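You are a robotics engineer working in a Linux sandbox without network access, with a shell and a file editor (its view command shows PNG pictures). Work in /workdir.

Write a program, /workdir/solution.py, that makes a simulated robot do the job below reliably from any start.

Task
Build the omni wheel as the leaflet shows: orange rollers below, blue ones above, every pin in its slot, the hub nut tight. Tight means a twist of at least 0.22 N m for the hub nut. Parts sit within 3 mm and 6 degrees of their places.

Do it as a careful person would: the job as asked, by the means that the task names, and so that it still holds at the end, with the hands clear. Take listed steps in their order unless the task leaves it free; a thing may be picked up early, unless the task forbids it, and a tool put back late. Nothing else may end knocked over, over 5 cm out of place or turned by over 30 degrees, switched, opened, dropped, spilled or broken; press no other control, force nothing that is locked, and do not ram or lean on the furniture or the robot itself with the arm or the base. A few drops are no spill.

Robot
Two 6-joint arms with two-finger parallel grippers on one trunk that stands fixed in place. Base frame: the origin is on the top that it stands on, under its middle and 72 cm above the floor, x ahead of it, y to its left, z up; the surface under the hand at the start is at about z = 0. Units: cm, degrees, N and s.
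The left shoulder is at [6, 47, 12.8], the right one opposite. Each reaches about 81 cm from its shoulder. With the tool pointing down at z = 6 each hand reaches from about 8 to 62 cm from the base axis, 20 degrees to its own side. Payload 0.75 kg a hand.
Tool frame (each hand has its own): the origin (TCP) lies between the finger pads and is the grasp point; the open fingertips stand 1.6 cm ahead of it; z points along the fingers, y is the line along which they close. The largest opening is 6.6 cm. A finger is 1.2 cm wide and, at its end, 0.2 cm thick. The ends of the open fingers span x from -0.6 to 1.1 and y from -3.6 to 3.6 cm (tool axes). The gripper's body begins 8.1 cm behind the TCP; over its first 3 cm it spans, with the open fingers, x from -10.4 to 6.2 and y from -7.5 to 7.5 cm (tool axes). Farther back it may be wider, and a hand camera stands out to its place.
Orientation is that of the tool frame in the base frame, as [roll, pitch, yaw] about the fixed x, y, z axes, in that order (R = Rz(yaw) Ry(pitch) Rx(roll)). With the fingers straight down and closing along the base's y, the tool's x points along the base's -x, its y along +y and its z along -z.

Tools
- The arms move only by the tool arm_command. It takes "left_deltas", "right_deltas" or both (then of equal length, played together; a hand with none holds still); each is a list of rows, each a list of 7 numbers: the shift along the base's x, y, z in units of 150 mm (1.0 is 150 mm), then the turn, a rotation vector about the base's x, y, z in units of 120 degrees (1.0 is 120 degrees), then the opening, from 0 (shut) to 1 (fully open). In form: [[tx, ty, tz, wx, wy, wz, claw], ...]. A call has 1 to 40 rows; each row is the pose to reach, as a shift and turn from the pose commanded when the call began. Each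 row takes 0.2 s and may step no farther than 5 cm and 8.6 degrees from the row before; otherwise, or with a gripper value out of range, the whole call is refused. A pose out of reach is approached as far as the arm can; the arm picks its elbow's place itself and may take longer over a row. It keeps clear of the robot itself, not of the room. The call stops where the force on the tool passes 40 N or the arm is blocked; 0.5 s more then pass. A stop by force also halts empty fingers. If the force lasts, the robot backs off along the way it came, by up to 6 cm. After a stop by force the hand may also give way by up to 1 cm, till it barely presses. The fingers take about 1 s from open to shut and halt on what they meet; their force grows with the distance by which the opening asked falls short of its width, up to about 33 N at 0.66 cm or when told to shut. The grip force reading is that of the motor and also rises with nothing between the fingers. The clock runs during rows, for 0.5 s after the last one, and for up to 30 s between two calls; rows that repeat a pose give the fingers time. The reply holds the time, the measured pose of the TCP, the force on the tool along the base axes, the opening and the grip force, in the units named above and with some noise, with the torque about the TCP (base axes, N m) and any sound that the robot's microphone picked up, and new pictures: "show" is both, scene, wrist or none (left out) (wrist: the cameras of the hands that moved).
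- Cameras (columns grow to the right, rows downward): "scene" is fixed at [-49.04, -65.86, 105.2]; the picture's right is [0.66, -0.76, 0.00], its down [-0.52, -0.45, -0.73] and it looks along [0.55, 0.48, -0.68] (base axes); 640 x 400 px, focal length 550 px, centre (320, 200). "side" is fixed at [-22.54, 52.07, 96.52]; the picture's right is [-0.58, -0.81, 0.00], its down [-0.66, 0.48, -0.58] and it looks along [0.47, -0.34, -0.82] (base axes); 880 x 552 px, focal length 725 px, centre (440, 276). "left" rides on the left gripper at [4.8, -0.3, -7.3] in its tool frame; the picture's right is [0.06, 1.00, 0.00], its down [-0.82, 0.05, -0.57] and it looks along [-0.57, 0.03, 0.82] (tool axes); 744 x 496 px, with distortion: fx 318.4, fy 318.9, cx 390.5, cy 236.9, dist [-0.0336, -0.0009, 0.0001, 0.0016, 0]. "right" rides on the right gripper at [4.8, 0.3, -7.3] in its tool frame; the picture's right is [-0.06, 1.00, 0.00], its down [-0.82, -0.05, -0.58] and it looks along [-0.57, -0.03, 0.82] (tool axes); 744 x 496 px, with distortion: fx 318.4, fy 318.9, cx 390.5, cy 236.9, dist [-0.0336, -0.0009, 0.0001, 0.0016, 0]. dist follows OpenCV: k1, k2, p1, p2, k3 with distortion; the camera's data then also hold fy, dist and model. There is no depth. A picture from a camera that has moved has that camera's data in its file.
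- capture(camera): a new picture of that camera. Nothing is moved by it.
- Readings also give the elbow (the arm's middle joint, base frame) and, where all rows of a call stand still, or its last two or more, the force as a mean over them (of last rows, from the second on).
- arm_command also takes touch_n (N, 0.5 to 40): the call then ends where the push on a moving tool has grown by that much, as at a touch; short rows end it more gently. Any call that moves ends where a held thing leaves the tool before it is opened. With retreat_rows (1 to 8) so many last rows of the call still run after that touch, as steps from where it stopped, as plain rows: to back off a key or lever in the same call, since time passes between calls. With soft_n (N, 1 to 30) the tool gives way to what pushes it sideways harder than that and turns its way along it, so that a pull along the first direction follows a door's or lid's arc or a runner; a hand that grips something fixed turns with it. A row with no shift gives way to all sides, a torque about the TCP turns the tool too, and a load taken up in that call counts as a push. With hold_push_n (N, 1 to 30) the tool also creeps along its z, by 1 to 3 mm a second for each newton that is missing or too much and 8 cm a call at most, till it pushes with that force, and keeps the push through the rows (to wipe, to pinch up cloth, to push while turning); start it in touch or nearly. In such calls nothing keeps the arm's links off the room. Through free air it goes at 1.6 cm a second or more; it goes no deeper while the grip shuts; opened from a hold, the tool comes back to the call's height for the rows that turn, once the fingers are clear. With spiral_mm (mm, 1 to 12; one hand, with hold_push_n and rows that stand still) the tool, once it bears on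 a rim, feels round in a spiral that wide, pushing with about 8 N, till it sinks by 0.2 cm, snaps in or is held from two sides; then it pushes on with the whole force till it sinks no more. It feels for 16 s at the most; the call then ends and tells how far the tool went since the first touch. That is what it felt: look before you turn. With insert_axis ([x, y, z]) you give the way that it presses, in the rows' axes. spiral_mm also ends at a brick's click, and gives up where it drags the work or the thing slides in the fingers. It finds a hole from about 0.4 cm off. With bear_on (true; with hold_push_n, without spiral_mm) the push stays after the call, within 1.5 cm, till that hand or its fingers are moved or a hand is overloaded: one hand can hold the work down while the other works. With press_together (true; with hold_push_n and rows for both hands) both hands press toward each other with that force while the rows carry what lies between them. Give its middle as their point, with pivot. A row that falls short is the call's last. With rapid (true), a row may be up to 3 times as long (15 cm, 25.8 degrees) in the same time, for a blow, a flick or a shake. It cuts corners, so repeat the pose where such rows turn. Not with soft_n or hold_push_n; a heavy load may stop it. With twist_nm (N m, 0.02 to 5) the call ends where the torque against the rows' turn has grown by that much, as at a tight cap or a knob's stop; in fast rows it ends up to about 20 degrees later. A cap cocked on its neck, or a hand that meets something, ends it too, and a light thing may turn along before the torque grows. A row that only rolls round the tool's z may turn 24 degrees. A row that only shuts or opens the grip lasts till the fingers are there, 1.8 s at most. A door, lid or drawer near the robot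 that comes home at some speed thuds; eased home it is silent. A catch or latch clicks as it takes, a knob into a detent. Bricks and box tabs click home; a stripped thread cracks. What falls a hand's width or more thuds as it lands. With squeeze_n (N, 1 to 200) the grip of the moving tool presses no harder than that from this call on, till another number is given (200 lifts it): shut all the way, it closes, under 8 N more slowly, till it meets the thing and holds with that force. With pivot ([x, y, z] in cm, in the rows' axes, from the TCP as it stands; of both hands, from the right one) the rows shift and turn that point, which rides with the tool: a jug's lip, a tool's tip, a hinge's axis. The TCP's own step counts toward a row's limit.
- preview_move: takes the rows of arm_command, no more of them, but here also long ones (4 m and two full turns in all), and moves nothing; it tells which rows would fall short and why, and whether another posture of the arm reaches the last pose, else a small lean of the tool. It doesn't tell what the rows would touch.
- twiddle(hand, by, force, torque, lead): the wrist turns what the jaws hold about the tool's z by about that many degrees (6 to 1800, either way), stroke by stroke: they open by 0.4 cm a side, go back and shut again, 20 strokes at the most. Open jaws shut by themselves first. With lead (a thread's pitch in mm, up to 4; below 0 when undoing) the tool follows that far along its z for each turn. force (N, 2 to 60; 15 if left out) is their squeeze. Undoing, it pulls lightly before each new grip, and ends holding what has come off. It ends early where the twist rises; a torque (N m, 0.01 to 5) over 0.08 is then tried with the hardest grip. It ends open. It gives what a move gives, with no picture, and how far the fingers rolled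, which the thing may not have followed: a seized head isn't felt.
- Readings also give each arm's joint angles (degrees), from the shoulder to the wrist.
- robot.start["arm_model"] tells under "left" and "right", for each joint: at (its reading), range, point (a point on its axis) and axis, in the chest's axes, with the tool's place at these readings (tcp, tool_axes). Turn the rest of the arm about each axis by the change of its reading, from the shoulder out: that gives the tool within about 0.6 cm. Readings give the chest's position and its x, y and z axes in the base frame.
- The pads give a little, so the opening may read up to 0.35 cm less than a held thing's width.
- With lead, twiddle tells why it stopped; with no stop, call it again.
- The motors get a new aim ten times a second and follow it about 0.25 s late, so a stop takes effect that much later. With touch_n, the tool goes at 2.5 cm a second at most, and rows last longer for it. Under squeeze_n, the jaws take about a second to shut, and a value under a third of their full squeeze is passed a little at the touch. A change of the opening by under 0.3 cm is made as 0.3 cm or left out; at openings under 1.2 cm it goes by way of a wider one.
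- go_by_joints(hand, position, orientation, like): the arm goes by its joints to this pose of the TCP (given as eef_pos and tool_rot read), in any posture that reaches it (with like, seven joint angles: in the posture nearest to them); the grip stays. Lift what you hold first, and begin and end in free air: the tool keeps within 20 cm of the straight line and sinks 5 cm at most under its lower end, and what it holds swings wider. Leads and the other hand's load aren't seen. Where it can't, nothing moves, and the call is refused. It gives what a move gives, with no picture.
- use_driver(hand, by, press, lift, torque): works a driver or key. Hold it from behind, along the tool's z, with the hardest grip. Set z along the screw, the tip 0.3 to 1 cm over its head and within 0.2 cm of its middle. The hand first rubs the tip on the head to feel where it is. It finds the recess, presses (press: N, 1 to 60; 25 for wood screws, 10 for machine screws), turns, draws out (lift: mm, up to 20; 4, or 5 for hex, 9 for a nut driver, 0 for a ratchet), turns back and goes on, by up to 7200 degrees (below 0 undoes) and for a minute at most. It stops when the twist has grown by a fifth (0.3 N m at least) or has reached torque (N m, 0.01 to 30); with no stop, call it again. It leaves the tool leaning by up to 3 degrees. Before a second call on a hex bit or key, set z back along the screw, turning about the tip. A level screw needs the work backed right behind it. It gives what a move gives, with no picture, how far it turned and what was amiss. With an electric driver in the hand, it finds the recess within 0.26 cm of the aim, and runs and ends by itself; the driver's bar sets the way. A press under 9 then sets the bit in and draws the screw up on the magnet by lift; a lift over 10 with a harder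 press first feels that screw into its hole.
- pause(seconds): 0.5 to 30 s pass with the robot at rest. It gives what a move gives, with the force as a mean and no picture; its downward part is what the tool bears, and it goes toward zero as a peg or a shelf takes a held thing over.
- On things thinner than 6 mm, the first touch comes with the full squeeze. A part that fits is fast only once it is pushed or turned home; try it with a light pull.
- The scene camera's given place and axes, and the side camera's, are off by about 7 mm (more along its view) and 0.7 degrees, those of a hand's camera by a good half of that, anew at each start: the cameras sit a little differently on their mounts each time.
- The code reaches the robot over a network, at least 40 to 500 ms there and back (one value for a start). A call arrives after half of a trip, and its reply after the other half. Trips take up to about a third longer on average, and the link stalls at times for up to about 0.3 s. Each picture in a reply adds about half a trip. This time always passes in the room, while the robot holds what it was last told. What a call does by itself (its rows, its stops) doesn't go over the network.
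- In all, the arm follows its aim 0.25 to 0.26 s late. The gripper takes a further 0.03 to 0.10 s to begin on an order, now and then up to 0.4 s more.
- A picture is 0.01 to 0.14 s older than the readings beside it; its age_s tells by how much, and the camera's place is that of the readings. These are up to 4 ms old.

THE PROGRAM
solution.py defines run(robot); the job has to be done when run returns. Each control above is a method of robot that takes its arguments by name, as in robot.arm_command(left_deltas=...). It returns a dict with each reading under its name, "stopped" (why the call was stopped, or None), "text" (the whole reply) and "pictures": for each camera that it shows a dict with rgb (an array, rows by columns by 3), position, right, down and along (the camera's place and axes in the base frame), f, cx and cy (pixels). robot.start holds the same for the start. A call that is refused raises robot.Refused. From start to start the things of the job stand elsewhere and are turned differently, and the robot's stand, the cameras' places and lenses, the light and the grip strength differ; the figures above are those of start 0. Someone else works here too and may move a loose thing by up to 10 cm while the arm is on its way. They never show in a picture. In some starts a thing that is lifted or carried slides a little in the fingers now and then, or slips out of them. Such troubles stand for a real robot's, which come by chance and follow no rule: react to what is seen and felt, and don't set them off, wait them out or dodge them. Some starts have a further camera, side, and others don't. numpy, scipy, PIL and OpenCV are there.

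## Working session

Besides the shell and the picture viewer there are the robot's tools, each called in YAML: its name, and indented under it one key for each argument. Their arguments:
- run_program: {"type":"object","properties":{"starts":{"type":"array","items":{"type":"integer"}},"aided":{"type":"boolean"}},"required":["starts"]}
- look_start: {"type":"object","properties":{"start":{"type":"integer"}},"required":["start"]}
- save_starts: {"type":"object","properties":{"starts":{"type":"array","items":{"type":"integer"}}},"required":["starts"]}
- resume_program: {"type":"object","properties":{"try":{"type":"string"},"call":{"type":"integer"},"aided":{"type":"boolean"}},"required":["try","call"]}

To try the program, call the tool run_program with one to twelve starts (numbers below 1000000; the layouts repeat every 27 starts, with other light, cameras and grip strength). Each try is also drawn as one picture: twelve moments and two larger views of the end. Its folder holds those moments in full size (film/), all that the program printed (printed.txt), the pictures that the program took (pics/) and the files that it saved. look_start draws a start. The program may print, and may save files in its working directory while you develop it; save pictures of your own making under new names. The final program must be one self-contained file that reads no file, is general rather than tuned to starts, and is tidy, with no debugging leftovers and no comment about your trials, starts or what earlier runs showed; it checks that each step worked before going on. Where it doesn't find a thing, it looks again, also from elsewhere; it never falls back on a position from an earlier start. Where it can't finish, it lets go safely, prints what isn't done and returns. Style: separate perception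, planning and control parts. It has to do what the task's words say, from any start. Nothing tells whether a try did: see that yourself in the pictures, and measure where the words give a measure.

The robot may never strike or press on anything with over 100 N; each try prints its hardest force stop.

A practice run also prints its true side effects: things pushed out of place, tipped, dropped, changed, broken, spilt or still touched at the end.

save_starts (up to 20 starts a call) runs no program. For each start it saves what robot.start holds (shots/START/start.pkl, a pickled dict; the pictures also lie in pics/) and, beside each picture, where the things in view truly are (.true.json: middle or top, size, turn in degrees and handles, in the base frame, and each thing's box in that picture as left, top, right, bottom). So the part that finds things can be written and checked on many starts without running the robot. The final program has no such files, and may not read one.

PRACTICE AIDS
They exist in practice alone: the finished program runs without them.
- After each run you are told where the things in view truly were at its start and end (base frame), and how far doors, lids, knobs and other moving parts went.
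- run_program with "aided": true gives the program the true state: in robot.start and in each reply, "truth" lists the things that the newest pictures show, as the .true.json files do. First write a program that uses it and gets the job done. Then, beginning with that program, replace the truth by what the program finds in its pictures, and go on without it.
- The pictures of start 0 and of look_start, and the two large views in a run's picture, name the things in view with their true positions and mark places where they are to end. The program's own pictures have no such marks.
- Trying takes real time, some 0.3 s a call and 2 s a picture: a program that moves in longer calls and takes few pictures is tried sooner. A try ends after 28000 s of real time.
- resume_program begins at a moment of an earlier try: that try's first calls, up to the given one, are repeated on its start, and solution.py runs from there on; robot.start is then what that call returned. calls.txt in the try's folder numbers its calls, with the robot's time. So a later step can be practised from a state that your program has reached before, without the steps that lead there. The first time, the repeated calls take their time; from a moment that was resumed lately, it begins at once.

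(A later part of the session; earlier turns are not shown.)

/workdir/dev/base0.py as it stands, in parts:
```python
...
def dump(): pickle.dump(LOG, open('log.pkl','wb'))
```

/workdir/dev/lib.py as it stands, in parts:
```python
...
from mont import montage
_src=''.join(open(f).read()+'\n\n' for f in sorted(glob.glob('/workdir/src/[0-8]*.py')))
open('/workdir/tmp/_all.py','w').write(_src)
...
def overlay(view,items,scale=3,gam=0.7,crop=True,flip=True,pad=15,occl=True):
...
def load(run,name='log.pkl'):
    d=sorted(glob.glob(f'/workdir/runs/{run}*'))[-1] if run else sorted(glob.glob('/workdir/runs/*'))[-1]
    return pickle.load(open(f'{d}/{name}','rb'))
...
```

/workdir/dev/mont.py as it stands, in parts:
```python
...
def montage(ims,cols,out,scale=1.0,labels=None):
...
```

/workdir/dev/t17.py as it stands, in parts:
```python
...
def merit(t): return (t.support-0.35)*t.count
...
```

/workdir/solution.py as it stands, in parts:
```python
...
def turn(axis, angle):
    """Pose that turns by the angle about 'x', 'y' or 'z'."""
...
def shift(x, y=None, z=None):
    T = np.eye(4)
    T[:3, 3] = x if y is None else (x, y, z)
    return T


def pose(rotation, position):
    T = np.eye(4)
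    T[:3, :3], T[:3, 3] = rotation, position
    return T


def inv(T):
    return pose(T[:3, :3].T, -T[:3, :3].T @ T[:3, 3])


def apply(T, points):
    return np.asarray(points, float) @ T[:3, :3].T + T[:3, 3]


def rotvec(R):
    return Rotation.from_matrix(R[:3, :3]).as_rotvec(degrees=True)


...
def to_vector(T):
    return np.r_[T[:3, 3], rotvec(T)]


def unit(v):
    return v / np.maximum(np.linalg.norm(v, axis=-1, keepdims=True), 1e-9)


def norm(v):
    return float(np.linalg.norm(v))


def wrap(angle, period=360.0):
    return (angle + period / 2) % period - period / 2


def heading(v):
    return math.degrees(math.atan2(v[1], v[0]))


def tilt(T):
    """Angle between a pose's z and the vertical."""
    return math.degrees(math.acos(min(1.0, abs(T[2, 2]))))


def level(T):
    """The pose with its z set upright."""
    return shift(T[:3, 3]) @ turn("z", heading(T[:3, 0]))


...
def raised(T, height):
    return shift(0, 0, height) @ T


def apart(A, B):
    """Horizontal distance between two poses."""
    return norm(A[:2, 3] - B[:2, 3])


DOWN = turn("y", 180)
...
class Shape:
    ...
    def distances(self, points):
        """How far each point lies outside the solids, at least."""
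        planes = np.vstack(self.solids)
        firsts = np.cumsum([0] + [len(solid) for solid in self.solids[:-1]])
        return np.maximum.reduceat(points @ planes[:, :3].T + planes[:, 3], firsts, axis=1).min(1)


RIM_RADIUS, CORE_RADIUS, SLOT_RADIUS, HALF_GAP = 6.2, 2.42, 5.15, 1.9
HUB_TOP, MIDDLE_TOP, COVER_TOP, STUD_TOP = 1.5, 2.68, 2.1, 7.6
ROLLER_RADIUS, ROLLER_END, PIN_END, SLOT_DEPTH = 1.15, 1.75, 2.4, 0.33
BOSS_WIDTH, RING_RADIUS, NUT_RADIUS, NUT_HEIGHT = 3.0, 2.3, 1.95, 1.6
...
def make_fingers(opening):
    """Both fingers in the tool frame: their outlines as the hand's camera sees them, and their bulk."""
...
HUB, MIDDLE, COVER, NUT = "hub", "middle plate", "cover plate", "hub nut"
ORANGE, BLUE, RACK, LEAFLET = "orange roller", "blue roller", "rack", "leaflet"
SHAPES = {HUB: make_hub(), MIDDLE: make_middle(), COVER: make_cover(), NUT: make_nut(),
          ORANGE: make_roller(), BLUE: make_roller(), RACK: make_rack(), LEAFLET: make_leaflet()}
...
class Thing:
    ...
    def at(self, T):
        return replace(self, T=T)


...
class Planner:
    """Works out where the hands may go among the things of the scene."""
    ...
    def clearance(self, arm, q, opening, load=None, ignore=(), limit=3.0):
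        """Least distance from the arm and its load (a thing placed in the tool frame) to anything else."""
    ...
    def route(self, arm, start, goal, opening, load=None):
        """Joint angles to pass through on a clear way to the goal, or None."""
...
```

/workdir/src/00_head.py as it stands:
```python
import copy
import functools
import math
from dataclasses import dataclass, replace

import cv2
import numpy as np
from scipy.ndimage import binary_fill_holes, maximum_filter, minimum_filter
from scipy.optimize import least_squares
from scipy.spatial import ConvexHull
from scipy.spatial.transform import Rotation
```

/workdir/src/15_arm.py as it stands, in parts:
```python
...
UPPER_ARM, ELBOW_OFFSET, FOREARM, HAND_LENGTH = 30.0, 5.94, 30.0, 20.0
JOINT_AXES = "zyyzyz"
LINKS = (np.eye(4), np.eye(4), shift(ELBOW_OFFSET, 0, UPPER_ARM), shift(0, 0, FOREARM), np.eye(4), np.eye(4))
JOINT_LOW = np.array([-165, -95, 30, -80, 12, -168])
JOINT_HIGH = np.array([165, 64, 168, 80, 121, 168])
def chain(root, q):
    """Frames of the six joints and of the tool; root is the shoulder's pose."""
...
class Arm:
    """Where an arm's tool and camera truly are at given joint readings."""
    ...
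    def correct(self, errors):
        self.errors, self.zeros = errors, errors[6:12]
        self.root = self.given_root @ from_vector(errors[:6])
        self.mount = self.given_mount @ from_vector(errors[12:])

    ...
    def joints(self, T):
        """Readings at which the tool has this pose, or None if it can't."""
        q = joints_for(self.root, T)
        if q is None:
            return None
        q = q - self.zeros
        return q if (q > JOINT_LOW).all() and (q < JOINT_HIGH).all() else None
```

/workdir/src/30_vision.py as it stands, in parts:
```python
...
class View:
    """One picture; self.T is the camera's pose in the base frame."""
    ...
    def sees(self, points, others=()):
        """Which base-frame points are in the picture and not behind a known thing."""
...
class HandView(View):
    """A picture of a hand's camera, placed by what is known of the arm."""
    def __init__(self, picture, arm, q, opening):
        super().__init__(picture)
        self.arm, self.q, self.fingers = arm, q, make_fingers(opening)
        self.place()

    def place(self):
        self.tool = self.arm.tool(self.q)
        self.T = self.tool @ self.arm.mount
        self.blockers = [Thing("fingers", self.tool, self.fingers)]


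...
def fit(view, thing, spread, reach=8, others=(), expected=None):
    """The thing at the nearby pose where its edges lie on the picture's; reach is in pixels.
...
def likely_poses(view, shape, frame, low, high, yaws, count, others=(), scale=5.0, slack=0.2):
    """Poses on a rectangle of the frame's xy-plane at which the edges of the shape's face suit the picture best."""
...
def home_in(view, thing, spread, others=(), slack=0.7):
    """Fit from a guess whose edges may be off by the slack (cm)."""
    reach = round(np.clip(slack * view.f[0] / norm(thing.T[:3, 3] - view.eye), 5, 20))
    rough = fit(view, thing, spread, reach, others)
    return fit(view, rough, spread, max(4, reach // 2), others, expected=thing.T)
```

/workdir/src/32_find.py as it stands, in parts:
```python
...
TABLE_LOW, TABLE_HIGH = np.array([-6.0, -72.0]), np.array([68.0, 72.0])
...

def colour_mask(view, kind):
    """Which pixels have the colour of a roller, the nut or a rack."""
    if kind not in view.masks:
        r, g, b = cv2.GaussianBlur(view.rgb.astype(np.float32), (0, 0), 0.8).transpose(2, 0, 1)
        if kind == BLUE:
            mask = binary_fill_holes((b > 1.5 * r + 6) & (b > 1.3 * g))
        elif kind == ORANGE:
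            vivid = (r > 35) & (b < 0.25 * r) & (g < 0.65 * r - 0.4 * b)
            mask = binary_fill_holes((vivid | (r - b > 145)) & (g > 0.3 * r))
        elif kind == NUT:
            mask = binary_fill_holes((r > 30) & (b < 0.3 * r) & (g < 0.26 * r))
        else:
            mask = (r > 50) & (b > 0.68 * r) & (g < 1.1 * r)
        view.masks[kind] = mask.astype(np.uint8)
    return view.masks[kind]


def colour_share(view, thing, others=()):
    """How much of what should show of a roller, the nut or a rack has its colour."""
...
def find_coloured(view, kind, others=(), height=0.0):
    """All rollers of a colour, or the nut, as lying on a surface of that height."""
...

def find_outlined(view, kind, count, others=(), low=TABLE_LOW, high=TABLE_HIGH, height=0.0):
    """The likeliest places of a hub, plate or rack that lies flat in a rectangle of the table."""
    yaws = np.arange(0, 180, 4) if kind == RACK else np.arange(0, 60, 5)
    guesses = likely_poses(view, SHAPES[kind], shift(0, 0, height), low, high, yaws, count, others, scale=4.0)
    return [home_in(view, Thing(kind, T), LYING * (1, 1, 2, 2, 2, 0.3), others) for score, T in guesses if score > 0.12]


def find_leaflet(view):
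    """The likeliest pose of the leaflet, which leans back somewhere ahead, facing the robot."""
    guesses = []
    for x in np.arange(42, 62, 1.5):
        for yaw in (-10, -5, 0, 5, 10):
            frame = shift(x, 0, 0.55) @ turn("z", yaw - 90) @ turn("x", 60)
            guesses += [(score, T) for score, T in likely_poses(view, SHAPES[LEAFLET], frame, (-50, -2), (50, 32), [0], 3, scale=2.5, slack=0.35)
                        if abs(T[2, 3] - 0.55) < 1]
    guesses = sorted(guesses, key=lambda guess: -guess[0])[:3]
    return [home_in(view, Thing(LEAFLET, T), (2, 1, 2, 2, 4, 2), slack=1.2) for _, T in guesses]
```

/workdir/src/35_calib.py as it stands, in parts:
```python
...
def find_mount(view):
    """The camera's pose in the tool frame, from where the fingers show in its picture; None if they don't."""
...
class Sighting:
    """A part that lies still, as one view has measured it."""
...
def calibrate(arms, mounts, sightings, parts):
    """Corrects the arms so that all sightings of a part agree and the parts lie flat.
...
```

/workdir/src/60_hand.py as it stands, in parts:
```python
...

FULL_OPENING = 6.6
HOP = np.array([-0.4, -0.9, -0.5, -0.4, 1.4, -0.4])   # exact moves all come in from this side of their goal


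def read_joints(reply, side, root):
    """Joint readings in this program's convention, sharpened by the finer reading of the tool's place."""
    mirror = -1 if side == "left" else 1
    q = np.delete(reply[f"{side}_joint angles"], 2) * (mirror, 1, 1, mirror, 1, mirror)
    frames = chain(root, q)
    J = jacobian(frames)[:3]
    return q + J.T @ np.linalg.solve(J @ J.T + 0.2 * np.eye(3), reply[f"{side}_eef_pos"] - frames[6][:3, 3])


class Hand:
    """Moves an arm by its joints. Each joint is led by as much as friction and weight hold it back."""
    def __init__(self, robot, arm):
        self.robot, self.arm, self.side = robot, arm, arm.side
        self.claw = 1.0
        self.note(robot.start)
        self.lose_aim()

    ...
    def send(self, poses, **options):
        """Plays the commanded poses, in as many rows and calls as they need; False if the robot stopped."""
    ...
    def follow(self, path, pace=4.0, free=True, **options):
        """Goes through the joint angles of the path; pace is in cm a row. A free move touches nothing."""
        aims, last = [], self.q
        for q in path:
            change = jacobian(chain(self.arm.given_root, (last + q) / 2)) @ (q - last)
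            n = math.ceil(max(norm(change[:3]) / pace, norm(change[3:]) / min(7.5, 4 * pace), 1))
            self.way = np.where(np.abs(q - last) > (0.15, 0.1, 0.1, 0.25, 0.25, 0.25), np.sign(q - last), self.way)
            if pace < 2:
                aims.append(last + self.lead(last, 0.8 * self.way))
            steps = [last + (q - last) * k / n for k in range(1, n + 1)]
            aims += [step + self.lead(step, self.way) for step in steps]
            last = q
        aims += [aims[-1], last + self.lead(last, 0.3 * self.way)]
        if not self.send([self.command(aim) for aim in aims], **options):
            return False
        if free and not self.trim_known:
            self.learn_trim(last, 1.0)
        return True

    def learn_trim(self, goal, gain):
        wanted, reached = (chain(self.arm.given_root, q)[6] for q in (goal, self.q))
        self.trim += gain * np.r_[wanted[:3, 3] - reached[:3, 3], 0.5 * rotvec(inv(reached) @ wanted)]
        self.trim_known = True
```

```bash
cd /workdir && python3 - <<'EOF'
p='/workdir/src/32_find.py'
s=open(p).read()
a=s.index("def find_outlined"); b=s.index("def find_leaflet")
s=s[:a]+'''def find_outlined(view, kind, others=(), low=TABLE_LOW, high=TABLE_HIGH):
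    """Likely places of a hub, a plate or racks that lie flat in a rectangle of the table."""
    if kind != RACK:
        guesses = likely_poses(view, SHAPES[kind], np.eye(4), low, high, np.arange(0, 60, 5), 4, others, scale=4.0)
        return [home_in(view, Thing(kind, T), (1, 1, 1, 3, 3, 5), others) for score, T in guesses if score > 0.12]
    found = []
    for _, T in likely_poses(view, SHAPES[RACK], np.eye(4), low, high, np.arange(0, 180, 4), 14, others, scale=4.0):
        if colour_share(view, Thing(RACK, T), others) > 0.85:
            fits = [home_in(view, Thing(RACK, T @ shift(0, y, 0)), (1, 1, 0.3, 0.5, 0.5, 4), others, 0.5) for y in (-0.6, 0, 0.6)]
            found.append(max(fits, key=merit))
    return found


'''+s[b:]
s=s.replace('''def colour_mask(''','''def merit(thing):
    """How much of a picture speaks for a fitted thing."""
    return (thing.support - 0.35) * thing.count


def colour_mask(''',1)
open(p,'w').write(s)
EOF
cat > src/40_scene.py <<'EOF'
# ============================================================================
# Perception, part 4: what lies where
# ============================================================================

ROLLERS = (ORANGE, BLUE)
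STOCK = {HUB: 1, MIDDLE: 1, COVER: 1, NUT: 1, ORANGE: 6, BLUE: 6}


def footprints_meet(a, b):
    """Whether two sightings of things are too close together to be of two things."""
    offset = apply(inv(a.T), b.T[:3, 3])
    if a.kind == RACK:
        return abs(offset[0]) < 15 and abs(offset[1]) < 5.5
    return norm(offset[:2]) < (2.0 if a.kind in (*ROLLERS, NUT) else 8.0)


class Scene:
    """All known things; those of the wheel, from the hub up, move together."""

    def __init__(self):
        self.things, self.wheel = [], []

    def loose(self, *kinds):
        return [thing for thing in self.things if thing.kind in kinds and thing not in self.wheel]

    def fitted(self, *kinds):
        return [thing for thing in self.wheel if thing.kind in kinds]

    def others(self, *things):
        return [thing for thing in self.things if thing not in things]

    def missing(self, kind):
        return STOCK[kind] - sum(thing.kind == kind for thing in self.things)

    def note_leaflet(self, views):
        found = [thing for view in views for thing in find_leaflet(view) if thing.support > 0.45]
        if found:
            self.things = self.others(*self.loose(LEAFLET)) + [max(found, key=merit)]

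    def note(self, view, kind):
        """Enters the loose things of a kind that the view shows, and strikes those that have gone."""
        others = self.others(*self.loose(kind))
        if kind in (*ROLLERS, NUT):
            for thing in self.loose(kind):
                in_sight = view.sees(apply(thing.T, thing.shape.corners), self.others(thing)).mean() > 0.9
                if in_sight and colour_share(view, thing, self.others(thing)) < 0.3:
                    self.things.remove(thing)
            found = find_coloured(view, kind, others)
        else:
            others = self.loose(LEAFLET, *ROLLERS, NUT) + self.wheel
            found = [thing for thing in find_outlined(view, kind, others) if thing.support > 0.5 and thing.count > 200]
        for thing in found:
            self.enter(thing)

    def enter(self, new):
        """Keeps a sighting if it is better than those that it contradicts."""
        alike = (HUB, MIDDLE, COVER) if new.kind in (HUB, MIDDLE, COVER) else (new.kind,)
        rivals = [thing for thing in self.loose(*alike) if footprints_meet(new, thing)
                  or thing.kind == new.kind and STOCK.get(new.kind) == 1]
        if all(merit(new) > merit(thing) if thing.kind == new.kind else new.support > thing.support for thing in rivals):
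            self.things = self.others(*rivals) + [new]

    def refit(self, view, part, load=None):
        """Measures a loose part from close by; False if it isn't about where it was."""
        others = self.others(part)
        near = [thing for thing in others if apart(thing.T, part.T) < thing.shape.radius + part.shape.radius]
        for rack in (thing for thing in near if thing.kind == RACK):
            found = home_in(view, rack, (0.3, 0.3, 0.1, 0.3, 0.3, 1.5), self.others(rack), 0.3)
            rack.T = found.T if found.support > 0.4 and found.count > 60 else rack.T
        spread = (0.8, 0.8, 0.6, 0.1 if part.kind in ROLLERS else 8, 10, 0.1 if part.kind == NUT else 10)
        guesses = [part] + (find_coloured(view, part.kind, others) if part.kind in (*ROLLERS, NUT) else [])
        fits = [home_in(view, guess, spread, others, 0.5) for guess in guesses if apart(guess.T, part.T) < 3]
        best = max(fits, key=merit)
        dbg_fit('refit', view, best, part, others)  #DBG
        if best.support < 0.45 or best.count < 50:
            return False
        part.T = best.T
        return True

    def refit_wheel(self, view, held=(), slack=0.4):
        """Measures the wheel by its uppermost plate; False if it isn't about where it was."""
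        top = self.fitted(HUB, MIDDLE, COVER)[-1]
        found = home_in(view, top, (0.5, 0.5, 0.2, 1, 1, 4), [*self.others(top), *held], slack)
        dbg_fit('wheel', view, found, top, [*self.others(top), *held])  #DBG
        if found.support < 0.4 or found.count < 100:
            return False
        self.move_wheel(found.T @ inv(top.T))
        return True

    def move_wheel(self, motion):
        for thing in self.wheel:
            thing.T = motion @ thing.T


def refit_load(view, load):
    """Measures how a part sits in the fingers (load.T is in the tool frame); False if it doesn't show there."""
    spread = (0.3, 0.3, 0.3, 0.1, 6, 3) if load.kind in ROLLERS else (0.3, 0.3, 0.3, 4, 4, 0.1 if load.kind == NUT else 3)
    found = home_in(view, load.at(view.tool @ load.T), spread, slack=0.4)
    dbg_fit('load', view, found, load.at(view.tool @ load.T), [])  #DBG
    if found.support < 0.35:
        return False
    load.T = inv(view.tool) @ found.T
    return True
EOF
cat > src/55_grasp.py <<'EOF'
# ============================================================================
# Planning, part 2: viewpoints, holds and who carries what
# ============================================================================

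def looking(eye, target, camera_side):
    """Tool pose that has the camera at the eye and the target in the part of its picture that the fingers leave free."""
    z = unit(np.subtract(target, eye, dtype=float))
    x = unit(camera_side - z * np.dot(camera_side, z))
    return pose(np.c_[x, np.cross(z, x), z], eye) @ turn("y", 13) @ shift(-4.8, 0, 7.3)


def viewpoint(planner, arm, target, height, bearing=0.0, offset=(0.0, 0.0), load=None):
    """Joint angles for a look at a point of the table, or None.

    The eye is at the height, and at the offset (towards the shoulder, and across) from the point; the bearing turns the hand.
    """
    target = np.r_[target[:2], 0.0]
    inward = unit((arm.shoulder - target) * (1, 1, 0))
    across = np.cross((0, 0, np.sign(arm.shoulder[1])), inward)
    for pull in range(0, 30, 2):
        for ahead in (0, 4, 8, -4):
            eye = target + inward * (offset[0] + pull) + across * offset[1] + (ahead, 0, height)
            turned = apply(turn("z", bearing * np.sign(arm.shoulder[1]) * (1 - pull / 50)), inward)
            q = arm.joints(looking(eye, target, turned))
            if q is not None and strain(q) < 3 and planner.clearance(arm, q, FULL_OPENING, load) > 2.5:
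                return q
    return None


def strain(q):
    """Grows as joints near their ends, where a move could no longer be corrected."""
    room = np.minimum(q - JOINT_LOW, JOINT_HIGH - q)
    return float(np.sum(np.clip(1 - room / (10, 10, 20, 15, 12, 25), 0, 1) ** 2) * 8) + (100 if room.min() < 2.5 else 0)


@dataclass
class Hold:
    """A way to hold a part."""
    T: np.ndarray     # the part's pose in the tool frame
    width: float
    cost: float
    fits: bool        # whether the part can go into the wheel from this hold


def holds(kind):
    def hold(lean, depth, yaw, height, width, cost=0.0, fits=True):
        T = shift(0.33, 0, 1.62 - depth) @ turn("y", 180 + lean) @ turn("z", yaw) @ shift(0, 0, -height)
        return Hold(T, width, cost + (lean / 15) ** 2, fits)

    leans = (0, 10, -10, 19, -19, 27, -27)
    if kind in ROLLERS:
        return ([hold(lean, 0.6, 0, 0, 2 * ROLLER_RADIUS) for lean in leans]
                + [hold(lean, 0.5, 90, 0, 2 * PIN_END, 6, False) for lean in leans])
    if kind == MIDDLE:
        return [hold(lean, 0.55, 90, 3.55, BOSS_WIDTH) for lean in leans]
    if kind == COVER:
        return [hold(lean, 0.55, 0, 1.5, 2 * RING_RADIUS) for lean in leans]
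    return [hold(lean, 0.55, 0, 0.95, 2 * NUT_RADIUS, fits=lean == 0) for lean in leans]


def symmetries(kind):
    """Turns of a part that leave it as it is."""
    if kind in ROLLERS:
        return [turn("z", flip) @ turn("x", roll) for flip in (0, 180) for roll in range(-30, 31, 5)]
    return [turn("z", yaw) for yaw in range(0, 360, 15 if kind == NUT else 60)]


@dataclass
class Stance:
    """The tool's pose at a part's place: part @ turned @ inv(hold)."""
    T: np.ndarray
    turned: np.ndarray
    cost: float


LOOK_BACK, SPARE_TO_TAKE, SPARE_TO_LEAVE = 4.5, 1.2, 0.7


def backed(T, distance):
    return T @ shift(0, 0, -distance)


def best_stance(planner, arm, part, hold, spare, lift, near=None):
    """How the arm best has the part at its place in this hold, with the fingers opened by spare; None if it can't.

    The tool must be able to back off along itself, and to rise by the lift.
    """
    options = []
    for turned in symmetries(part.kind):
        T = part.T @ turned @ inv(hold.T)
        q = arm.joints(T) if T[2, 2] < -0.8 else None
        if q is not None:
            change = 0 if near is None else norm(rotvec(inv(near) @ T)) / 10
            options.append((strain(q) + (tilt(T) / 15) ** 2 + abs(q[5]) / 200 + change, T, turned, q))
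    best = Stance(None, None, 40.0)
    opening = min(hold.width + spare, FULL_OPENING)
    for cost, T, turned, q in sorted(options, key=lambda option: option[0]):
        ways = [(q, opening), *[(arm.joints(backed(T, d)), opening) for d in (1.5, 3, LOOK_BACK)],
                *[(arm.joints(raised(T, h)), hold.width) for h in (lift / 2, lift)]]
        if cost >= best.cost:
            break
        if any(way is None for way, _ in ways):
            continue
        cost += max(strain(way) for way, _ in ways) / 2
        room = 0.6
        for way, width in ways:
            if cost + 30 * (0.6 - room) ** 2 < best.cost and room > 0.05:
                room = planner.clearance(arm, way, width, ignore=[part], limit=room)
        cost += 30 * (0.6 - room) ** 2
        if room > 0.05 and cost < best.cost:
            best = Stance(T, turned, cost)
    return best if best.T is not None else None


@dataclass
class Seat:
    """A part's place on a plate of the wheel; it is lowered there from the entry height."""
    kind: str
    plate: Thing
    offset: np.ndarray
    entry: float

    @property
    def part(self):
        return Thing(self.kind, self.plate.T @ self.offset)

    def error(self, T):
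        """Shift and turn of a part at T from this place, in the place's axes, by the nearest symmetry."""
        E = inv(self.part.T) @ T
        if self.kind in ROLLERS:
            axis = E[:3, 0] * np.sign(E[0, 0])
            return np.r_[E[:3, 3], 0, -math.degrees(math.asin(axis[2])), heading(axis)]
        yaw = heading(E[:3, 0])
        return np.r_[E[:3, 3], rotvec(E @ turn("z", -yaw))[:2], 0 if self.kind == NUT else wrap(yaw, 60)]


def free_seats(scene, kind):
    plate = scene.fitted(HUB, MIDDLE, COVER)[-1]
    if kind in ROLLERS:
        phase, top = (0, HUB_TOP) if kind == ORANGE else (30, MIDDLE_TOP)
        slots = [turn("z", phase + 60 * k) @ shift(SLOT_RADIUS, 0, top - SLOT_DEPTH) @ turn("z", 90) for k in range(6)]
        seats = [Seat(kind, plate, slot, 1.6) for slot in slots]
    else:
        height, entry = {MIDDLE: (HUB_TOP, 6.7), COVER: (MIDDLE_TOP, 4.0), NUT: (COVER_TOP, 1.9)}[kind]
        seats = [Seat(kind, plate, shift(0, 0, height), entry)]
    return [seat for seat in seats if all(apart(seat.part.T, thing.T) > 2 for thing in scene.fitted(kind))]


@dataclass
class Carry:
    """One arm takes a part to its seat or, without a seat, to a spot from which it can go on."""
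    part: Thing
    arm: Arm
    hold: Hold
    cost: float
    seat: Seat = None
    spot: np.ndarray = None


def plan_carry(planner, parts, seats):
    """The next carry that gets one of the parts to a seat or nearer to it; None if there is none."""
    ways = [(arm, hold) for arm in planner.arms for hold in holds(parts[0].kind)]

    def costs(part, spare, lift, fitting):
        stances = [best_stance(planner, arm, part, hold, spare, lift) if hold.fits or not fitting else None for arm, hold in ways]
        return np.array([stance.cost if stance else 1e3 for stance in stances])

    taking = np.array([costs(part, SPARE_TO_TAKE, 3, False) + [hold.cost for _, hold in ways] for part in parts])
    fitting = np.array([costs(seat.part, SPARE_TO_LEAVE, seat.entry + 1, True) for seat in seats])
    direct = taking[:, None] + fitting[None]
    pairs = zip(*linear_sum_assignment(np.minimum(direct.min(2), 30)))
    i, j = min(pairs, key=lambda pair: direct[pair].min())
    k = direct[i, j].argmin()
    best = Carry(parts[i], *ways[k], direct[i, j, k], seat=seats[j]) if direct[i, j, k] < 1e3 else None
    if best and best.cost < 14:
        return best
    i = taking.min(1).argmin() if best is None else i
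    for spot in free_spots(planner, parts[i])[:40]:
        there = parts[i].at(spot)
        leaving = costs(there, SPARE_TO_TAKE, 3, False)
        first, second = taking[i] + leaving, leaving + fitting.min(0) + [hold.cost for _, hold in ways]
        cost = first.min() + second.min() + 8
        if cost < (best.cost if best else 1e3):
            best = Carry(parts[i], *ways[first.argmin()], cost, spot=spot)
        if second.min() < 5 and first.min() < taking[i].min() + 3:
            break
    return best


def free_spots(planner, part, around=(24.0, 0.0), spacing=3.0):
    """Poses in which the part could lie clear of everything, the nearest to a point first."""
    reach = np.linalg.norm(part.shape.corners[:, :2], axis=1).max()
    points = np.array([(x, y, 1.0) for x in np.arange(8, 50, spacing) for y in np.arange(-57, 58, spacing)])
    for thing in planner.fixtures + planner.scene.others(part):
        spare = 4.0 if thing in planner.scene.wheel else 1.8
        points = points[thing.shape.distances(apply(inv(thing.T), points)) > reach + spare]
    height = ROLLER_RADIUS if part.kind in ROLLERS else 0.0
    points = sorted(points, key=lambda p: norm(p[:2] - around))
    return [shift(x, y, height) @ turn("z", yaw) for x, y, _ in points for yaw in ((90, 0) if part.kind in ROLLERS else (0,))]
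EOF
sed -i 's/from scipy.optimize import least_squares/from scipy.optimize import least_squares, linear_sum_assignment/' src/00_head.py
python3 - <<'EOF'
p='/workdir/src/60_hand.py'
s=open(p).read()
s=s.replace('FULL_OPENING = 6.6\n','')
s=s.replace('''        self.claw = 1.0
''','''        self.claw, self.load = 1.0, None   # the load is a thing placed in the tool frame
''')
s=s.replace('''        if free and not self.trim_known:
            self.learn_trim(last, 1.0)
        return True

    def learn_trim(self, goal, gain):
        wanted, reached = (chain(self.arm.given_root, q)[6] for q in (goal, self.q))
        self.trim += gain * np.r_[wanted[:3, 3] - reached[:3, 3], 0.5 * rotvec(inv(reached) @ wanted)]
        self.trim_known = True
''','''        if free:
            self.learn_trim(last)
        return True

    def learn_trim(self, goal):
        wanted, reached = (chain(self.arm.given_root, q)[6] for q in (goal, self.q))
        miss = np.r_[wanted[:3, 3] - reached[:3, 3], rotvec(inv(reached) @ wanted)]
        large = norm(miss[:3]) > 0.6 or norm(miss[3:]) > 1.5
        self.trim += miss * (1.0 if large or not self.trim_known else 0.4)
        self.trim_known = not large

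    def move(self, *poses, pace=1.0, free=False, **options):
        """Goes straight through nearby poses of the tool."""
        path = [self.arm.joints(T) for T in poses]
        if any(q is None for q in path):
            raise Setback("a pose is out of reach")
        return self.follow(path, pace, free, **options)

    def settle(self, T, tolerance=0.08):
        """Comes to a pose in free air as exactly as the joints' friction allows."""
        q = self.arm.joints(T)
        if q is None:
            raise Setback("a pose is out of reach")
        for _ in range(4):
            self.follow([q + HOP, q], 1.0)
            if apart(self.T, T) < tolerance and abs(self.T[2, 3] - T[2, 3]) < 0.25:
                break
            tolerance *= 1.2

    def set_fingers(self, opening, **options):
        self.claw = min(opening / FULL_OPENING, 1.0)
        self.send([self.aim], **options)

    def look(self):
        picture = self.robot.capture(camera=self.side)["pictures"][self.side]
        return HandView(picture, self.arm, self.q, self.opening)
''')
s=s.replace('''def read_joints(''','''class Setback(Exception):
    """A step didn't work out; it may be tried again."""


def read_joints(''')
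open(p,'w').write(s)
p='/workdir/src/15_arm.py'
s=open(p).read()
s=s.replace('JOINT_AXES =','FULL_OPENING = 6.6\nJOINT_AXES =')
open(p,'w').write(s)
EOF
cat > src/70_crew.py <<'EOF'
# ============================================================================
# Control, part 2: both hands at the table; looking round, taking and putting down
# ============================================================================

# Points of the table's left half to look at, with the eye's place (the right half is its mirror image).
SURVEY = [((9, 24), (16, 26)), ((28, 20), (22, 23)), ((48, 21), (27, 24))]
FURTHER = [((30, 3), (27, 10)), ((12, 7), (19, 12)), ((30, 50), (26, 44)), ((55, 38), (35, 38)), ((46, 6), (32, 14)),
           ((20, 30), (26, 32)), ((38, 28), (33, 30))]
HUB_LOOKS = [(-80, (9, 6)), (60, (12, -4)), (0, (3, 9)), (150, (7, 2))]


class Crew:
    def __init__(self, robot):
        self.hands = []
        for side in ("left", "right"):
            shoulder = np.add(robot.start["chest position"], robot.start["arm_model"][side]["point"][1])
            tool = chain(shift(shoulder), read_joints(robot.start, side, shift(shoulder)))[6]
            self.hands.append(Hand(robot, Arm(side, shoulder, inv(tool) @ View(robot.start["pictures"][side]).T)))
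        self.scene = Scene()
        self.planner = Planner([hand.arm for hand in self.hands], self.scene)

    def hand_of(self, arm):
        return next(hand for hand in self.hands if hand.arm is arm)

    def travel(self, hand, goal, opening=None):
        """Goes to the joint angles by a clear way, with the other hand out of it."""
        for other in self.hands:
            if other is not hand:
                self.park(other)
        self.go(hand, goal, opening)

    def go(self, hand, goal, opening=None):
        for _ in range(3):
            path = None if goal is None else self.planner.route(hand.arm, hand.q, goal, max(opening or 0, hand.opening), hand.load)
            if path is None:
                raise Setback("there is no clear way")
            hand.claw = hand.claw if opening is None else min(opening / FULL_OPENING, 1.0)
            went = hand.follow(path)
            dbg('  go', hand.side, len(path), went, hand.T[:3, 3], 'miss', hand.T[:3, 3] - hand.arm.tool(goal)[:3, 3], hand.reply['stopped'])  #DBG
            self.check_load(hand)
            if went and hand.trim_known:
                return
        raise Setback("the arm didn't get where it was sent")

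    def park(self, hand):
        T = shift(26, hand.arm.shoulder[1], 22) @ turn("z", 180 * round(hand.q[5] / 400)) @ DOWN
        if apart(hand.T, T) > 8:
            self.go(hand, hand.arm.joints(T))

    @staticmethod
    def check_load(hand):
        if hand.load and hand.opening < 1.2:
            kind, hand.load = hand.load.kind, None
            raise Setback(f"the {kind} slipped out of the fingers")

    # ---- looking ----

    def look_at(self, hand, target, height, bearing=0.0, offset=(0.0, 0.0)):
        self.travel(hand, viewpoint(self.planner, hand.arm, target, height, bearing, offset, hand.load))
        return hand.look()

    def overview(self, hand, target, eye):
        mirror = (1, np.sign(hand.arm.shoulder[1]))
        T = looking((*np.multiply(eye, mirror), 41), (*np.multiply(target, mirror), 0), np.array([-1.0, 0, 0]))
        self.travel(hand, hand.arm.joints(T), FULL_OPENING)
        return hand.look()

    def survey(self):
        """Calibrates both arms on the hub and finds everything on the table."""
        scene, views, mounts = self.scene, [], []
        for hand in self.hands:
            views += [self.overview(hand, *spot) for spot in SURVEY]
            mount = next((m for view in views[-len(SURVEY):] if (m := find_mount(view)) is not None), hand.arm.given_mount)
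            hand.arm.correct(np.r_[np.zeros(12), to_vector(inv(hand.arm.given_mount) @ mount)])
            mounts.append(mount)
        for view in views:
            view.place()
        scene.note_leaflet(views[len(SURVEY) - 1::len(SURVEY)])
        for view, kind in itertools.product(views, (HUB, COVER, MIDDLE)):
            scene.note(view, kind)
        self.search(HUB)
        close = [self.look_at(hand, scene.loose(HUB)[0].T[:3, 3], 25, *look) for hand in self.hands[::-1] for look in HUB_LOOKS]
        calibrate_on_parts(scene, views + close, self.planner.arms, mounts)
        scene.wheel = scene.loose(HUB)
        scene.note_leaflet(views[len(SURVEY) - 1::len(SURVEY)])
        for kind, view in itertools.product((*ROLLERS, NUT, RACK), views):
            scene.note(view, kind)
        dbg_scene(self, views + close)  #DBG

    def search(self, kind, near=None):
        """Looks round, beginning near a point, until a loose part of the kind is known."""
        spots = [(hand, *spot) for spots in (SURVEY, FURTHER) for hand in self.hands for spot in spots]
        if near is not None:
            spots.sort(key=lambda spot: norm(np.multiply(spot[1], (1, np.sign(spot[0].arm.shoulder[1]))) - near[:2]))
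        for spot in spots:
            if self.scene.loose(kind):
                return
            self.scene.note(self.overview(*spot), kind)
        if not self.scene.loose(kind):
            raise Setback(f"no {kind} is to be seen")
EOF
cat >> src/35_calib.py <<'EOF'


def calibrate_on_parts(scene, views, arms, mounts):
    """Calibrates on the hub and the plates, and places them and the views anew."""
    parts = {thing.kind: thing for thing in scene.loose(HUB, MIDDLE, COVER)}
    sightings = []
    for view, part in itertools.product(views, parts.values()):
        middle = part.T[:3, 3]
        if view.sees(middle[None])[0] and norm(middle - view.eye) < 60:
            found = max(find_outlined(view, part.kind, (), middle[:2] - 14, middle[:2] + 14), key=merit, default=None)
            if found and found.support > 0.55 and found.count > 250:
                sightings.append(Sighting(view, part.kind, inv(view.T) @ fit(view, found, (2, 2, 2, 9, 9, 9), 4).T))
    rough = {kind: (level(shift(0, 0, 0.15 * (kind == HUB) - part.T[2, 3]) @ part.T), (0.12, 1, 1) if kind == HUB else (0.05, 0.2, 0.2))
             for kind, part in parts.items()}
    poses, misfits = calibrate(arms, mounts, sightings, rough)
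    dbg('calibration', [(s.view.arm.side[0], s.part[0], round(m, 1)) for s, m in zip(sightings, misfits)])  #DBG
    for kind, T in poses.items():
        parts[kind].T = T
    for view in views:
        view.place()
EOF
sed -i 's/^import math/import itertools\nimport math/' src/00_head.py
cat > dev/dbg.py <<'EOF'
import pickle, time, io
np.set_printoptions(suppress=True,linewidth=220,precision=2)
DBG=dict(robot=None,fits=[],t0=time.time(),calls=0,save=True,scenes=[])
def dbg(*a):
    r=DBG['robot']
    print(f"[{DBG['calls']} {DBG.get('time',0):.0f}]",*[round(float(x),2) if isinstance(x,float) else x for x in a])
def pack_view(v):
    return dict(jpg=cv2.imencode('.jpg',v.rgb,[cv2.IMWRITE_JPEG_QUALITY,97,cv2.IMWRITE_JPEG_SAMPLING_FACTOR,cv2.IMWRITE_JPEG_SAMPLING_FACTOR_444])[1],f=v.f,centre=v.centre,dist=v.dist,T=v.T,q=v.q,opening=v.opening,side=v.arm.side,tool=v.tool,shoulder=v.arm.shoulder,mount=v.arm.given_mount,errors=v.arm.errors)
def dbg_fit(tag,view,found,prior,others):
    if not hasattr(view,'packed'): view.packed=pack_view(view)
    e=to_vector(inv(prior.T)@found.T)
    dbg(f"   #{len(DBG['fits'])}",tag,found.kind[:6],f"sup {found.support:.2f} n {found.count} moved",e)
    DBG['fits'].append(dict(tag=tag,view=view.packed,kind=found.kind,T=found.T,prior=prior.T,support=found.support,count=found.count,others=[(o.kind,o.T) for o in others],truth=DBG.get('truth'),call=DBG['calls']))
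def dbg_state(crew):
    return dict(things=[(t.kind,t.T,t.support,t.count) for t in crew.scene.things],wheel=[crew.scene.things.index(t) for t in crew.scene.wheel],call=DBG['calls'],
        hands=[dict(side=h.side,shoulder=h.arm.shoulder,mount=h.arm.given_mount,errors=h.arm.errors,aim=h.aim,trim=h.trim.copy(),way=h.way,claw=h.claw,trim_known=h.trim_known,q=h.q,load=h.load and (h.load.kind,h.load.T)) for h in crew.hands])
def dbg_scene(crew,views=()):
    DBG['scenes'].append(dict(dbg_state(crew),views=[pack_view(v) for v in views]))
    if views: dbg('scene',{k[:3]:len(crew.scene.loose(k)) for k in SHAPES})
def dbg_save(): pickle.dump(dict(fits=DBG['fits'],scenes=DBG['scenes'],truth0=DBG.get('truth0')),open('log.pkl','wb'))
class Spy:
    def __init__(self,robot): self._r=robot; self.start=robot.start; self.Refused=robot.Refused; DBG['robot']=robot; DBG['truth0']=robot.start.get('truth')
    def __getattr__(self,name):
        f=getattr(self._r,name)
        def g(**k):
            r=f(**k); DBG['calls']+=1
            if 'time_s' in r: DBG['time']=r['time_s']
            if r.get('truth'): DBG['truth']=r['truth']
            if r.get('stopped'): dbg('   STOPPED',name,r['stopped'])
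            return r
        return g
EOF
cat > dev/x_survey.py <<'EOF'
def run(robot):
    robot=Spy(robot)
    try:
        crew=Crew(robot); crew.survey()
        dbg('real',time.time()-DBG['t0'])
    finally: dbg_save()
EOF
python3 - <<'EOF'
p='/workdir/src/30_vision.py'
s=open(p).read()
s=s.replace("self.arm, self.q, self.fingers = arm, q, make_fingers(opening)","self.arm, self.q, self.opening, self.fingers = arm, q, opening, make_fingers(opening)")
open(p,'w').write(s)
EOF
cat > dev/build.sh <<'EOF'
#!/bin/bash
# usage: build.sh [dev files, comma separated] -> solution.py ; without any: the final program
cd /workdir
python3 - "$1" <<'PY'
import glob,sys
dev=sys.argv[1]
files=sorted(glob.glob('src/[0-9]*.py'))+(['dev/dbg.py']+dev.split(',') if dev else [])
text='\n\n\n'.join(open(f).read().strip('\n') for f in files)+'\n'
if not dev: text=''.join(l for l in text.splitlines(True) if not l.rstrip().endswith('#DBG'))
open('solution.py','w').write(text)
PY
python3 -c "import ast;ast.parse(open('/workdir/solution.py').read())"
EOF
python3 - <<'EOF'
p='/workdir/dev/lib.py'
s=open(p).read()
s=s.replace("sorted(glob.glob('/workdir/src/[0-8]*.py')))","sorted(glob.glob('/workdir/src/[0-9]*.py'))+['/workdir/dev/dbg.py'])")
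s+='''
def unpack_view(d,arm=None):
    if arm is None: arm=Arm(d['side'],d['shoulder'],d['mount']); arm.correct(d['errors'])
    T=d['T']; pic=dict(rgb=cv2.imdecode(d['jpg'],1),f=d['f'][0],fy=d['f'][1],cx=d['centre'][0],cy=d['centre'][1],dist=d['dist'],right=T[:3,0],down=T[:3,1],along=T[:3,2],position=T[:3,3])
    return HandView(pic,arm,d['q'],d['opening'])
def unpack_scene(d):
    sc=Scene(); sc.things=[Thing(k,T,None,s,c) for k,T,s,c in d['things']]; sc.wheel=[sc.things[i] for i in d['wheel']]; arms=[]
    for h in d['hands']: a=Arm(h['side'],h['shoulder'],h['mount']); a.correct(h['errors']); arms.append(a)
    return sc,arms
def show_fits(run,idx,out='/workdir/tmp/a.png',cols=3,scale=1.0,crop=False,prior=False):
    L=load(run) if isinstance(run,str) else run; ims=[]; labs=[]
    for i in idx:
        f=L['fits'][i]; v=unpack_view(f['view']); v.blockers+=[Thing(k,T) for k,T in f['others']]
        ims.append(overlay(v,[Thing(f['kind'],f['T'])]+([Thing(f['kind'],f['prior'])] if prior else []),scale,crop=crop,occl=False)); labs.append(f"#{i} {f['tag']} {f['support']:.2f}")
    montage(ims,cols,out,1.0,labs)
'''
open(p,'w').write(s)
EOF
dev/build.sh dev/x_survey.py; python3 -c "import solution"
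```

```text
(no output)
```

run_program:
  starts: [0,12]
  aided: true

```text
start 0: the program ran to its end; ended at 80 s after 31 calls; force stops 0; side effects: none; picture: runs/010_start0/film.png
truly, at the start (base frame, cm): wheel hub middle [30.4, 8.0, 4.0], turned -170.0 degrees; middle plate middle [40.2, 53.3, 2.2], turned -69.0 degrees; cover plate middle [22.5, -36.1, 1.1], turned -20.0 degrees; roller middle [47.4, 4.0, 1.1], turned 135.0 degrees; roller middle [19.7, 20.3, 1.1], turned -154.0 degrees; roller middle [14.3, 8.4, 1.1], turned 82.0 degrees; roller middle [47.5, 14.0, 1.1], turned 16.0 degrees; roller middle [45.9, 26.7, 1.1], turned 135.0 degrees; roller middle [5.4, 31.8, 1.1], turned -58.0 degrees; roller middle [44.6, -2.6, 1.1], turned 38.0 degrees; roller middle [26.5, 18.9, 1.3], turned -10.0 degrees; roller middle [37.7, -5.9, 1.7], turned -95.0 degrees; roller middle [18.1, -9.5, 1.1], turned 6.0 degrees; roller middle [14.5, 0.9, 1.1], turned -55.0 degrees; roller middle [35.9, -23.5, 1.1], turned 162.0 degrees; hub nut middle [12.4, -16.0, 0.8], turned 50.0 degrees
truly, at the end (base frame, cm): wheel hub middle [30.4, 8.0, 4.0], turned -170.0 degrees; middle plate middle [40.2, 53.3, 2.2], turned -69.0 degrees; cover plate middle [22.5, -36.1, 1.1], turned -20.0 degrees; roller middle [47.4, 4.0, 1.1], turned 135.0 degrees; roller middle [19.7, 20.3, 1.1], turned -154.0 degrees; roller middle [14.3, 8.4, 1.1], turned 82.0 degrees; roller middle [47.5, 14.0, 1.1], turned 16.0 degrees; roller middle [45.9, 26.7, 1.1], turned 135.0 degrees; roller middle [5.4, 31.8, 1.1], turned -58.0 degrees; roller middle [44.6, -2.6, 1.1], turned 38.0 degrees; roller middle [26.5, 18.9, 1.3], turned -10.0 degrees; roller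 middle [37.7, -5.9, 1.7], turned -95.0 degrees; roller middle [18.1, -9.5, 1.1], turned 6.0 degrees; roller middle [14.5, 0.9, 1.1], turned -55.0 degrees; roller middle [35.9, -23.5, 1.1], turned 162.0 degrees; hub nut middle [12.4, -16.0, 0.8], turned 50.0 degrees
[1 3]   go right 1 True [ 26.16 -46.85  21.81] miss [ 0.16  0.15 -0.19] None
[2 5]   go left 1 True [17.79 25.43 32.21] miss [ 0.17 -0.15 -0.22] None
[4 7]   go left 1 True [25.94 22.72 33.34] miss [-0.24  0.28 -0.01] None
[6 9]   go left 1 True [33.33 23.64 34.98] miss [-0.1   0.07 -0.12] None
[8 12]   go left 1 True [26.01 46.94 22.02] miss [ 0.01 -0.06  0.02] None
[9 14]   go right 1 True [ 17.47 -25.76  32.48] miss [-0.14 -0.18  0.05] None
[11 16]   go right 1 True [ 26.03 -22.5   33.26] miss [-0.16 -0.06 -0.09] None
[13 18]   go right 1 True [ 33.33 -23.6   34.96] miss [-0.1  -0.03 -0.14] None
[15 41]   go right 1 True [20.5   6.37 17.03] miss [ 0.02 -0.09  0.  ] None
[17 46]   go right 1 True [31.61  0.28 17.66] miss [ 0.04  0.03 -0.27] None
[19 50]   go right 1 True [17.58  6.73 19.52] miss [-0.03 -0.03  0.08] None
[21 56]   go right 1 True [26.68  2.17 16.4 ] miss [ 0.09  0.11 -0.16] None
[23 60]   go right 1 True [ 26.09 -46.96  22.3 ] miss [0.09 0.04 0.3 ] None
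[24 65]   go left 1 True [20.13 10.1  17.07] miss [-0.07  0.11  0.04] None
[26 70]   go left 1 True [30.33 17.79 17.78] miss [ 0.12 -0.03 -0.16] None
[28 74]   go left 1 True [24.21  4.72 17.87] miss [-0.03 -0.08  0.21] None
[30 79]   go left 1 True [25.62 15.21 16.38] miss [ 0.04 -0.06 -0.18] None
[31 79] calibration [('l', 'h', 2.4), ('l', 'm', 1.0), ('l', 'h', 0.9), ('l', 'm', 1.0), ('r', 'c', 8.0), ('r', 'h', 0.8), ('r', 'c', 2.7), ('r', 'h', 0.5), ('r', 'h', 0.8), ('r', 'h', 0.5), ('r', 'h', 0.5), ('l', 'h', 0.7), ('l', 'h', 0.2), ('l', 'h', 0.4), ('l', 'h', 0.4)]
[31 79] scene {'hub': 0, 'mid': 1, 'cov': 1, 'ora': 6, 'blu': 6, 'rac': 4, 'lea': 1}
[31 79] real 102.72

start 12: the program ran to its end; ended at 79 s after 31 calls; force stops 0; side effects: none; picture: runs/010_start12/film.png
truly, at the start (base frame, cm): wheel hub middle [40.6, -4.1, 4.0], turned -5.0 degrees; middle plate middle [37.3, 44.4, 2.2], turned 97.0 degrees; cover plate middle [27.5, -44.3, 1.1], turned 4.0 degrees; roller middle [25.5, 7.9, 1.3], turned -113.0 degrees; roller middle [12.9, 21.1, 1.1], turned 53.0 degrees; roller middle [46.3, 9.6, 1.1], turned -110.0 degrees; roller middle [46.8, 32.4, 1.1], turned -59.0 degrees; roller middle [31.3, 7.4, 1.3], turned 112.0 degrees; roller middle [17.5, 13.3, 1.1], turned 162.0 degrees; roller middle [16.2, -3.5, 1.1], turned 113.0 degrees; roller middle [48.6, -31.2, 1.1], turned 50.0 degrees; roller middle [39.9, -40.6, 1.1], turned 39.0 degrees; roller middle [16.5, 6.8, 1.1], turned -125.0 degrees; roller middle [26.6, 0.4, 1.3], turned -106.0 degrees; roller middle [45.7, -23.3, 1.1], turned -74.0 degrees; hub nut middle [53.1, -24.0, 0.8], turned -39.0 degrees
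truly, at the end (base frame, cm): wheel hub middle [40.6, -4.1, 4.0], turned -5.0 degrees; middle plate middle [37.3, 44.4, 2.2], turned 97.0 degrees; cover plate middle [27.5, -44.3, 1.1], turned 4.0 degrees; roller middle [25.5, 7.9, 1.3], turned -113.0 degrees; roller middle [12.9, 21.1, 1.1], turned 53.0 degrees; roller middle [46.3, 9.6, 1.1], turned -110.0 degrees; roller middle [46.8, 32.4, 1.1], turned -59.0 degrees; roller middle [31.3, 7.4, 1.3], turned 112.0 degrees; roller middle [17.5, 13.3, 1.1], turned 162.0 degrees; roller middle [16.2, -3.5, 1.1], turned 113.0 degrees; roller middle [48.6, -31.2, 1.1], turned 50.0 degrees; roller middle [39.9, -40.6, 1.1], turned 39.0 degrees; roller middle [16.5, 6.8, 1.1], turned -125.0 degrees; roller middle [26.6, 0.4, 1.3], turned -106.0 degrees; roller middle [45.7, -23.3, 1.1], turned -74.0 degrees; hub nut middle [53.1, -24.0, 0.8], turned -39.0 degrees
[1 3]   go right 1 True [ 26.23 -46.92  21.85] miss [ 0.23  0.08 -0.15] None
[2 5]   go left 1 True [17.83 25.4  32.16] miss [ 0.21 -0.18 -0.26] None
[4 7]   go left 1 True [26.19 22.6  33.4 ] miss [0.   0.16 0.05] None
[6 9]   go left 1 True [33.16 23.77 35.11] miss [-0.27  0.21  0.01] None
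[8 12]   go left 1 True [25.93 46.94 21.94] miss [-0.07 -0.06 -0.06] None
[9 14]   go right 1 True [ 17.14 -25.93  32.44] miss [-0.47 -0.35  0.02] None
[11 16]   go right 1 True [ 25.96 -22.25  33.59] miss [-0.22  0.19  0.24] None
[13 18]   go right 1 True [ 33.45 -23.6   34.86] miss [ 0.02 -0.03 -0.24] None
[15 40]   go right 1 True [29.33 -6.5  16.95] miss [ 0.27  0.07 -0.09] None
[17 46]   go right 1 True [ 38.14 -15.48  17.83] miss [ 0.12  0.11 -0.1 ] None
[19 49]   go right 1 True [32.8  -3.03 18.23] miss [ 0.05 -0.04  0.28] None
[21 55]   go right 1 True [ 33.58 -12.36  16.27] miss [-0.16  0.12 -0.29] None
[23 59]   go right 1 True [ 25.83 -46.93  22.17] miss [-0.17  0.07  0.17] None
[24 64]   go left 1 True [29.17 -5.33 17.18] miss [0.03 0.14 0.15] None
[26 70]   go left 1 True [39.26  2.36 17.69] miss [ 0.06  0.07 -0.24] None
[28 73]   go left 1 True [28.59 -4.61 19.02] miss [-0.13 -0.14 -0.31] None
[30 79]   go left 1 True [34.53 -0.26 16.31] miss [-0.02 -0.03 -0.25] None
[31 79] calibration [('l', 'm', 1.3), ('l', 'm', 0.8), ('l', 'h', 0.8), ('r', 'h', 2.5), ('r', 'c', 0.8), ('r', 'h', 0.9), ('r', 'h', 0.5), ('r', 'h', 0.3), ('r', 'h', 0.5), ('r', 'h', 0.5), ('r', 'h', 0.6), ('l', 'c', 0.6), ('l', 'h', 1.1), ('l', 'h', 1.0), ('l', 'h', 0.6), ('l', 'h', 1.5)]
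[31 79] scene {'hub': 1, 'mid': 1, 'cov': 1, 'ora': 6, 'blu': 6, 'rac': 4, 'lea': 1}
[31 79] real 96.76
```

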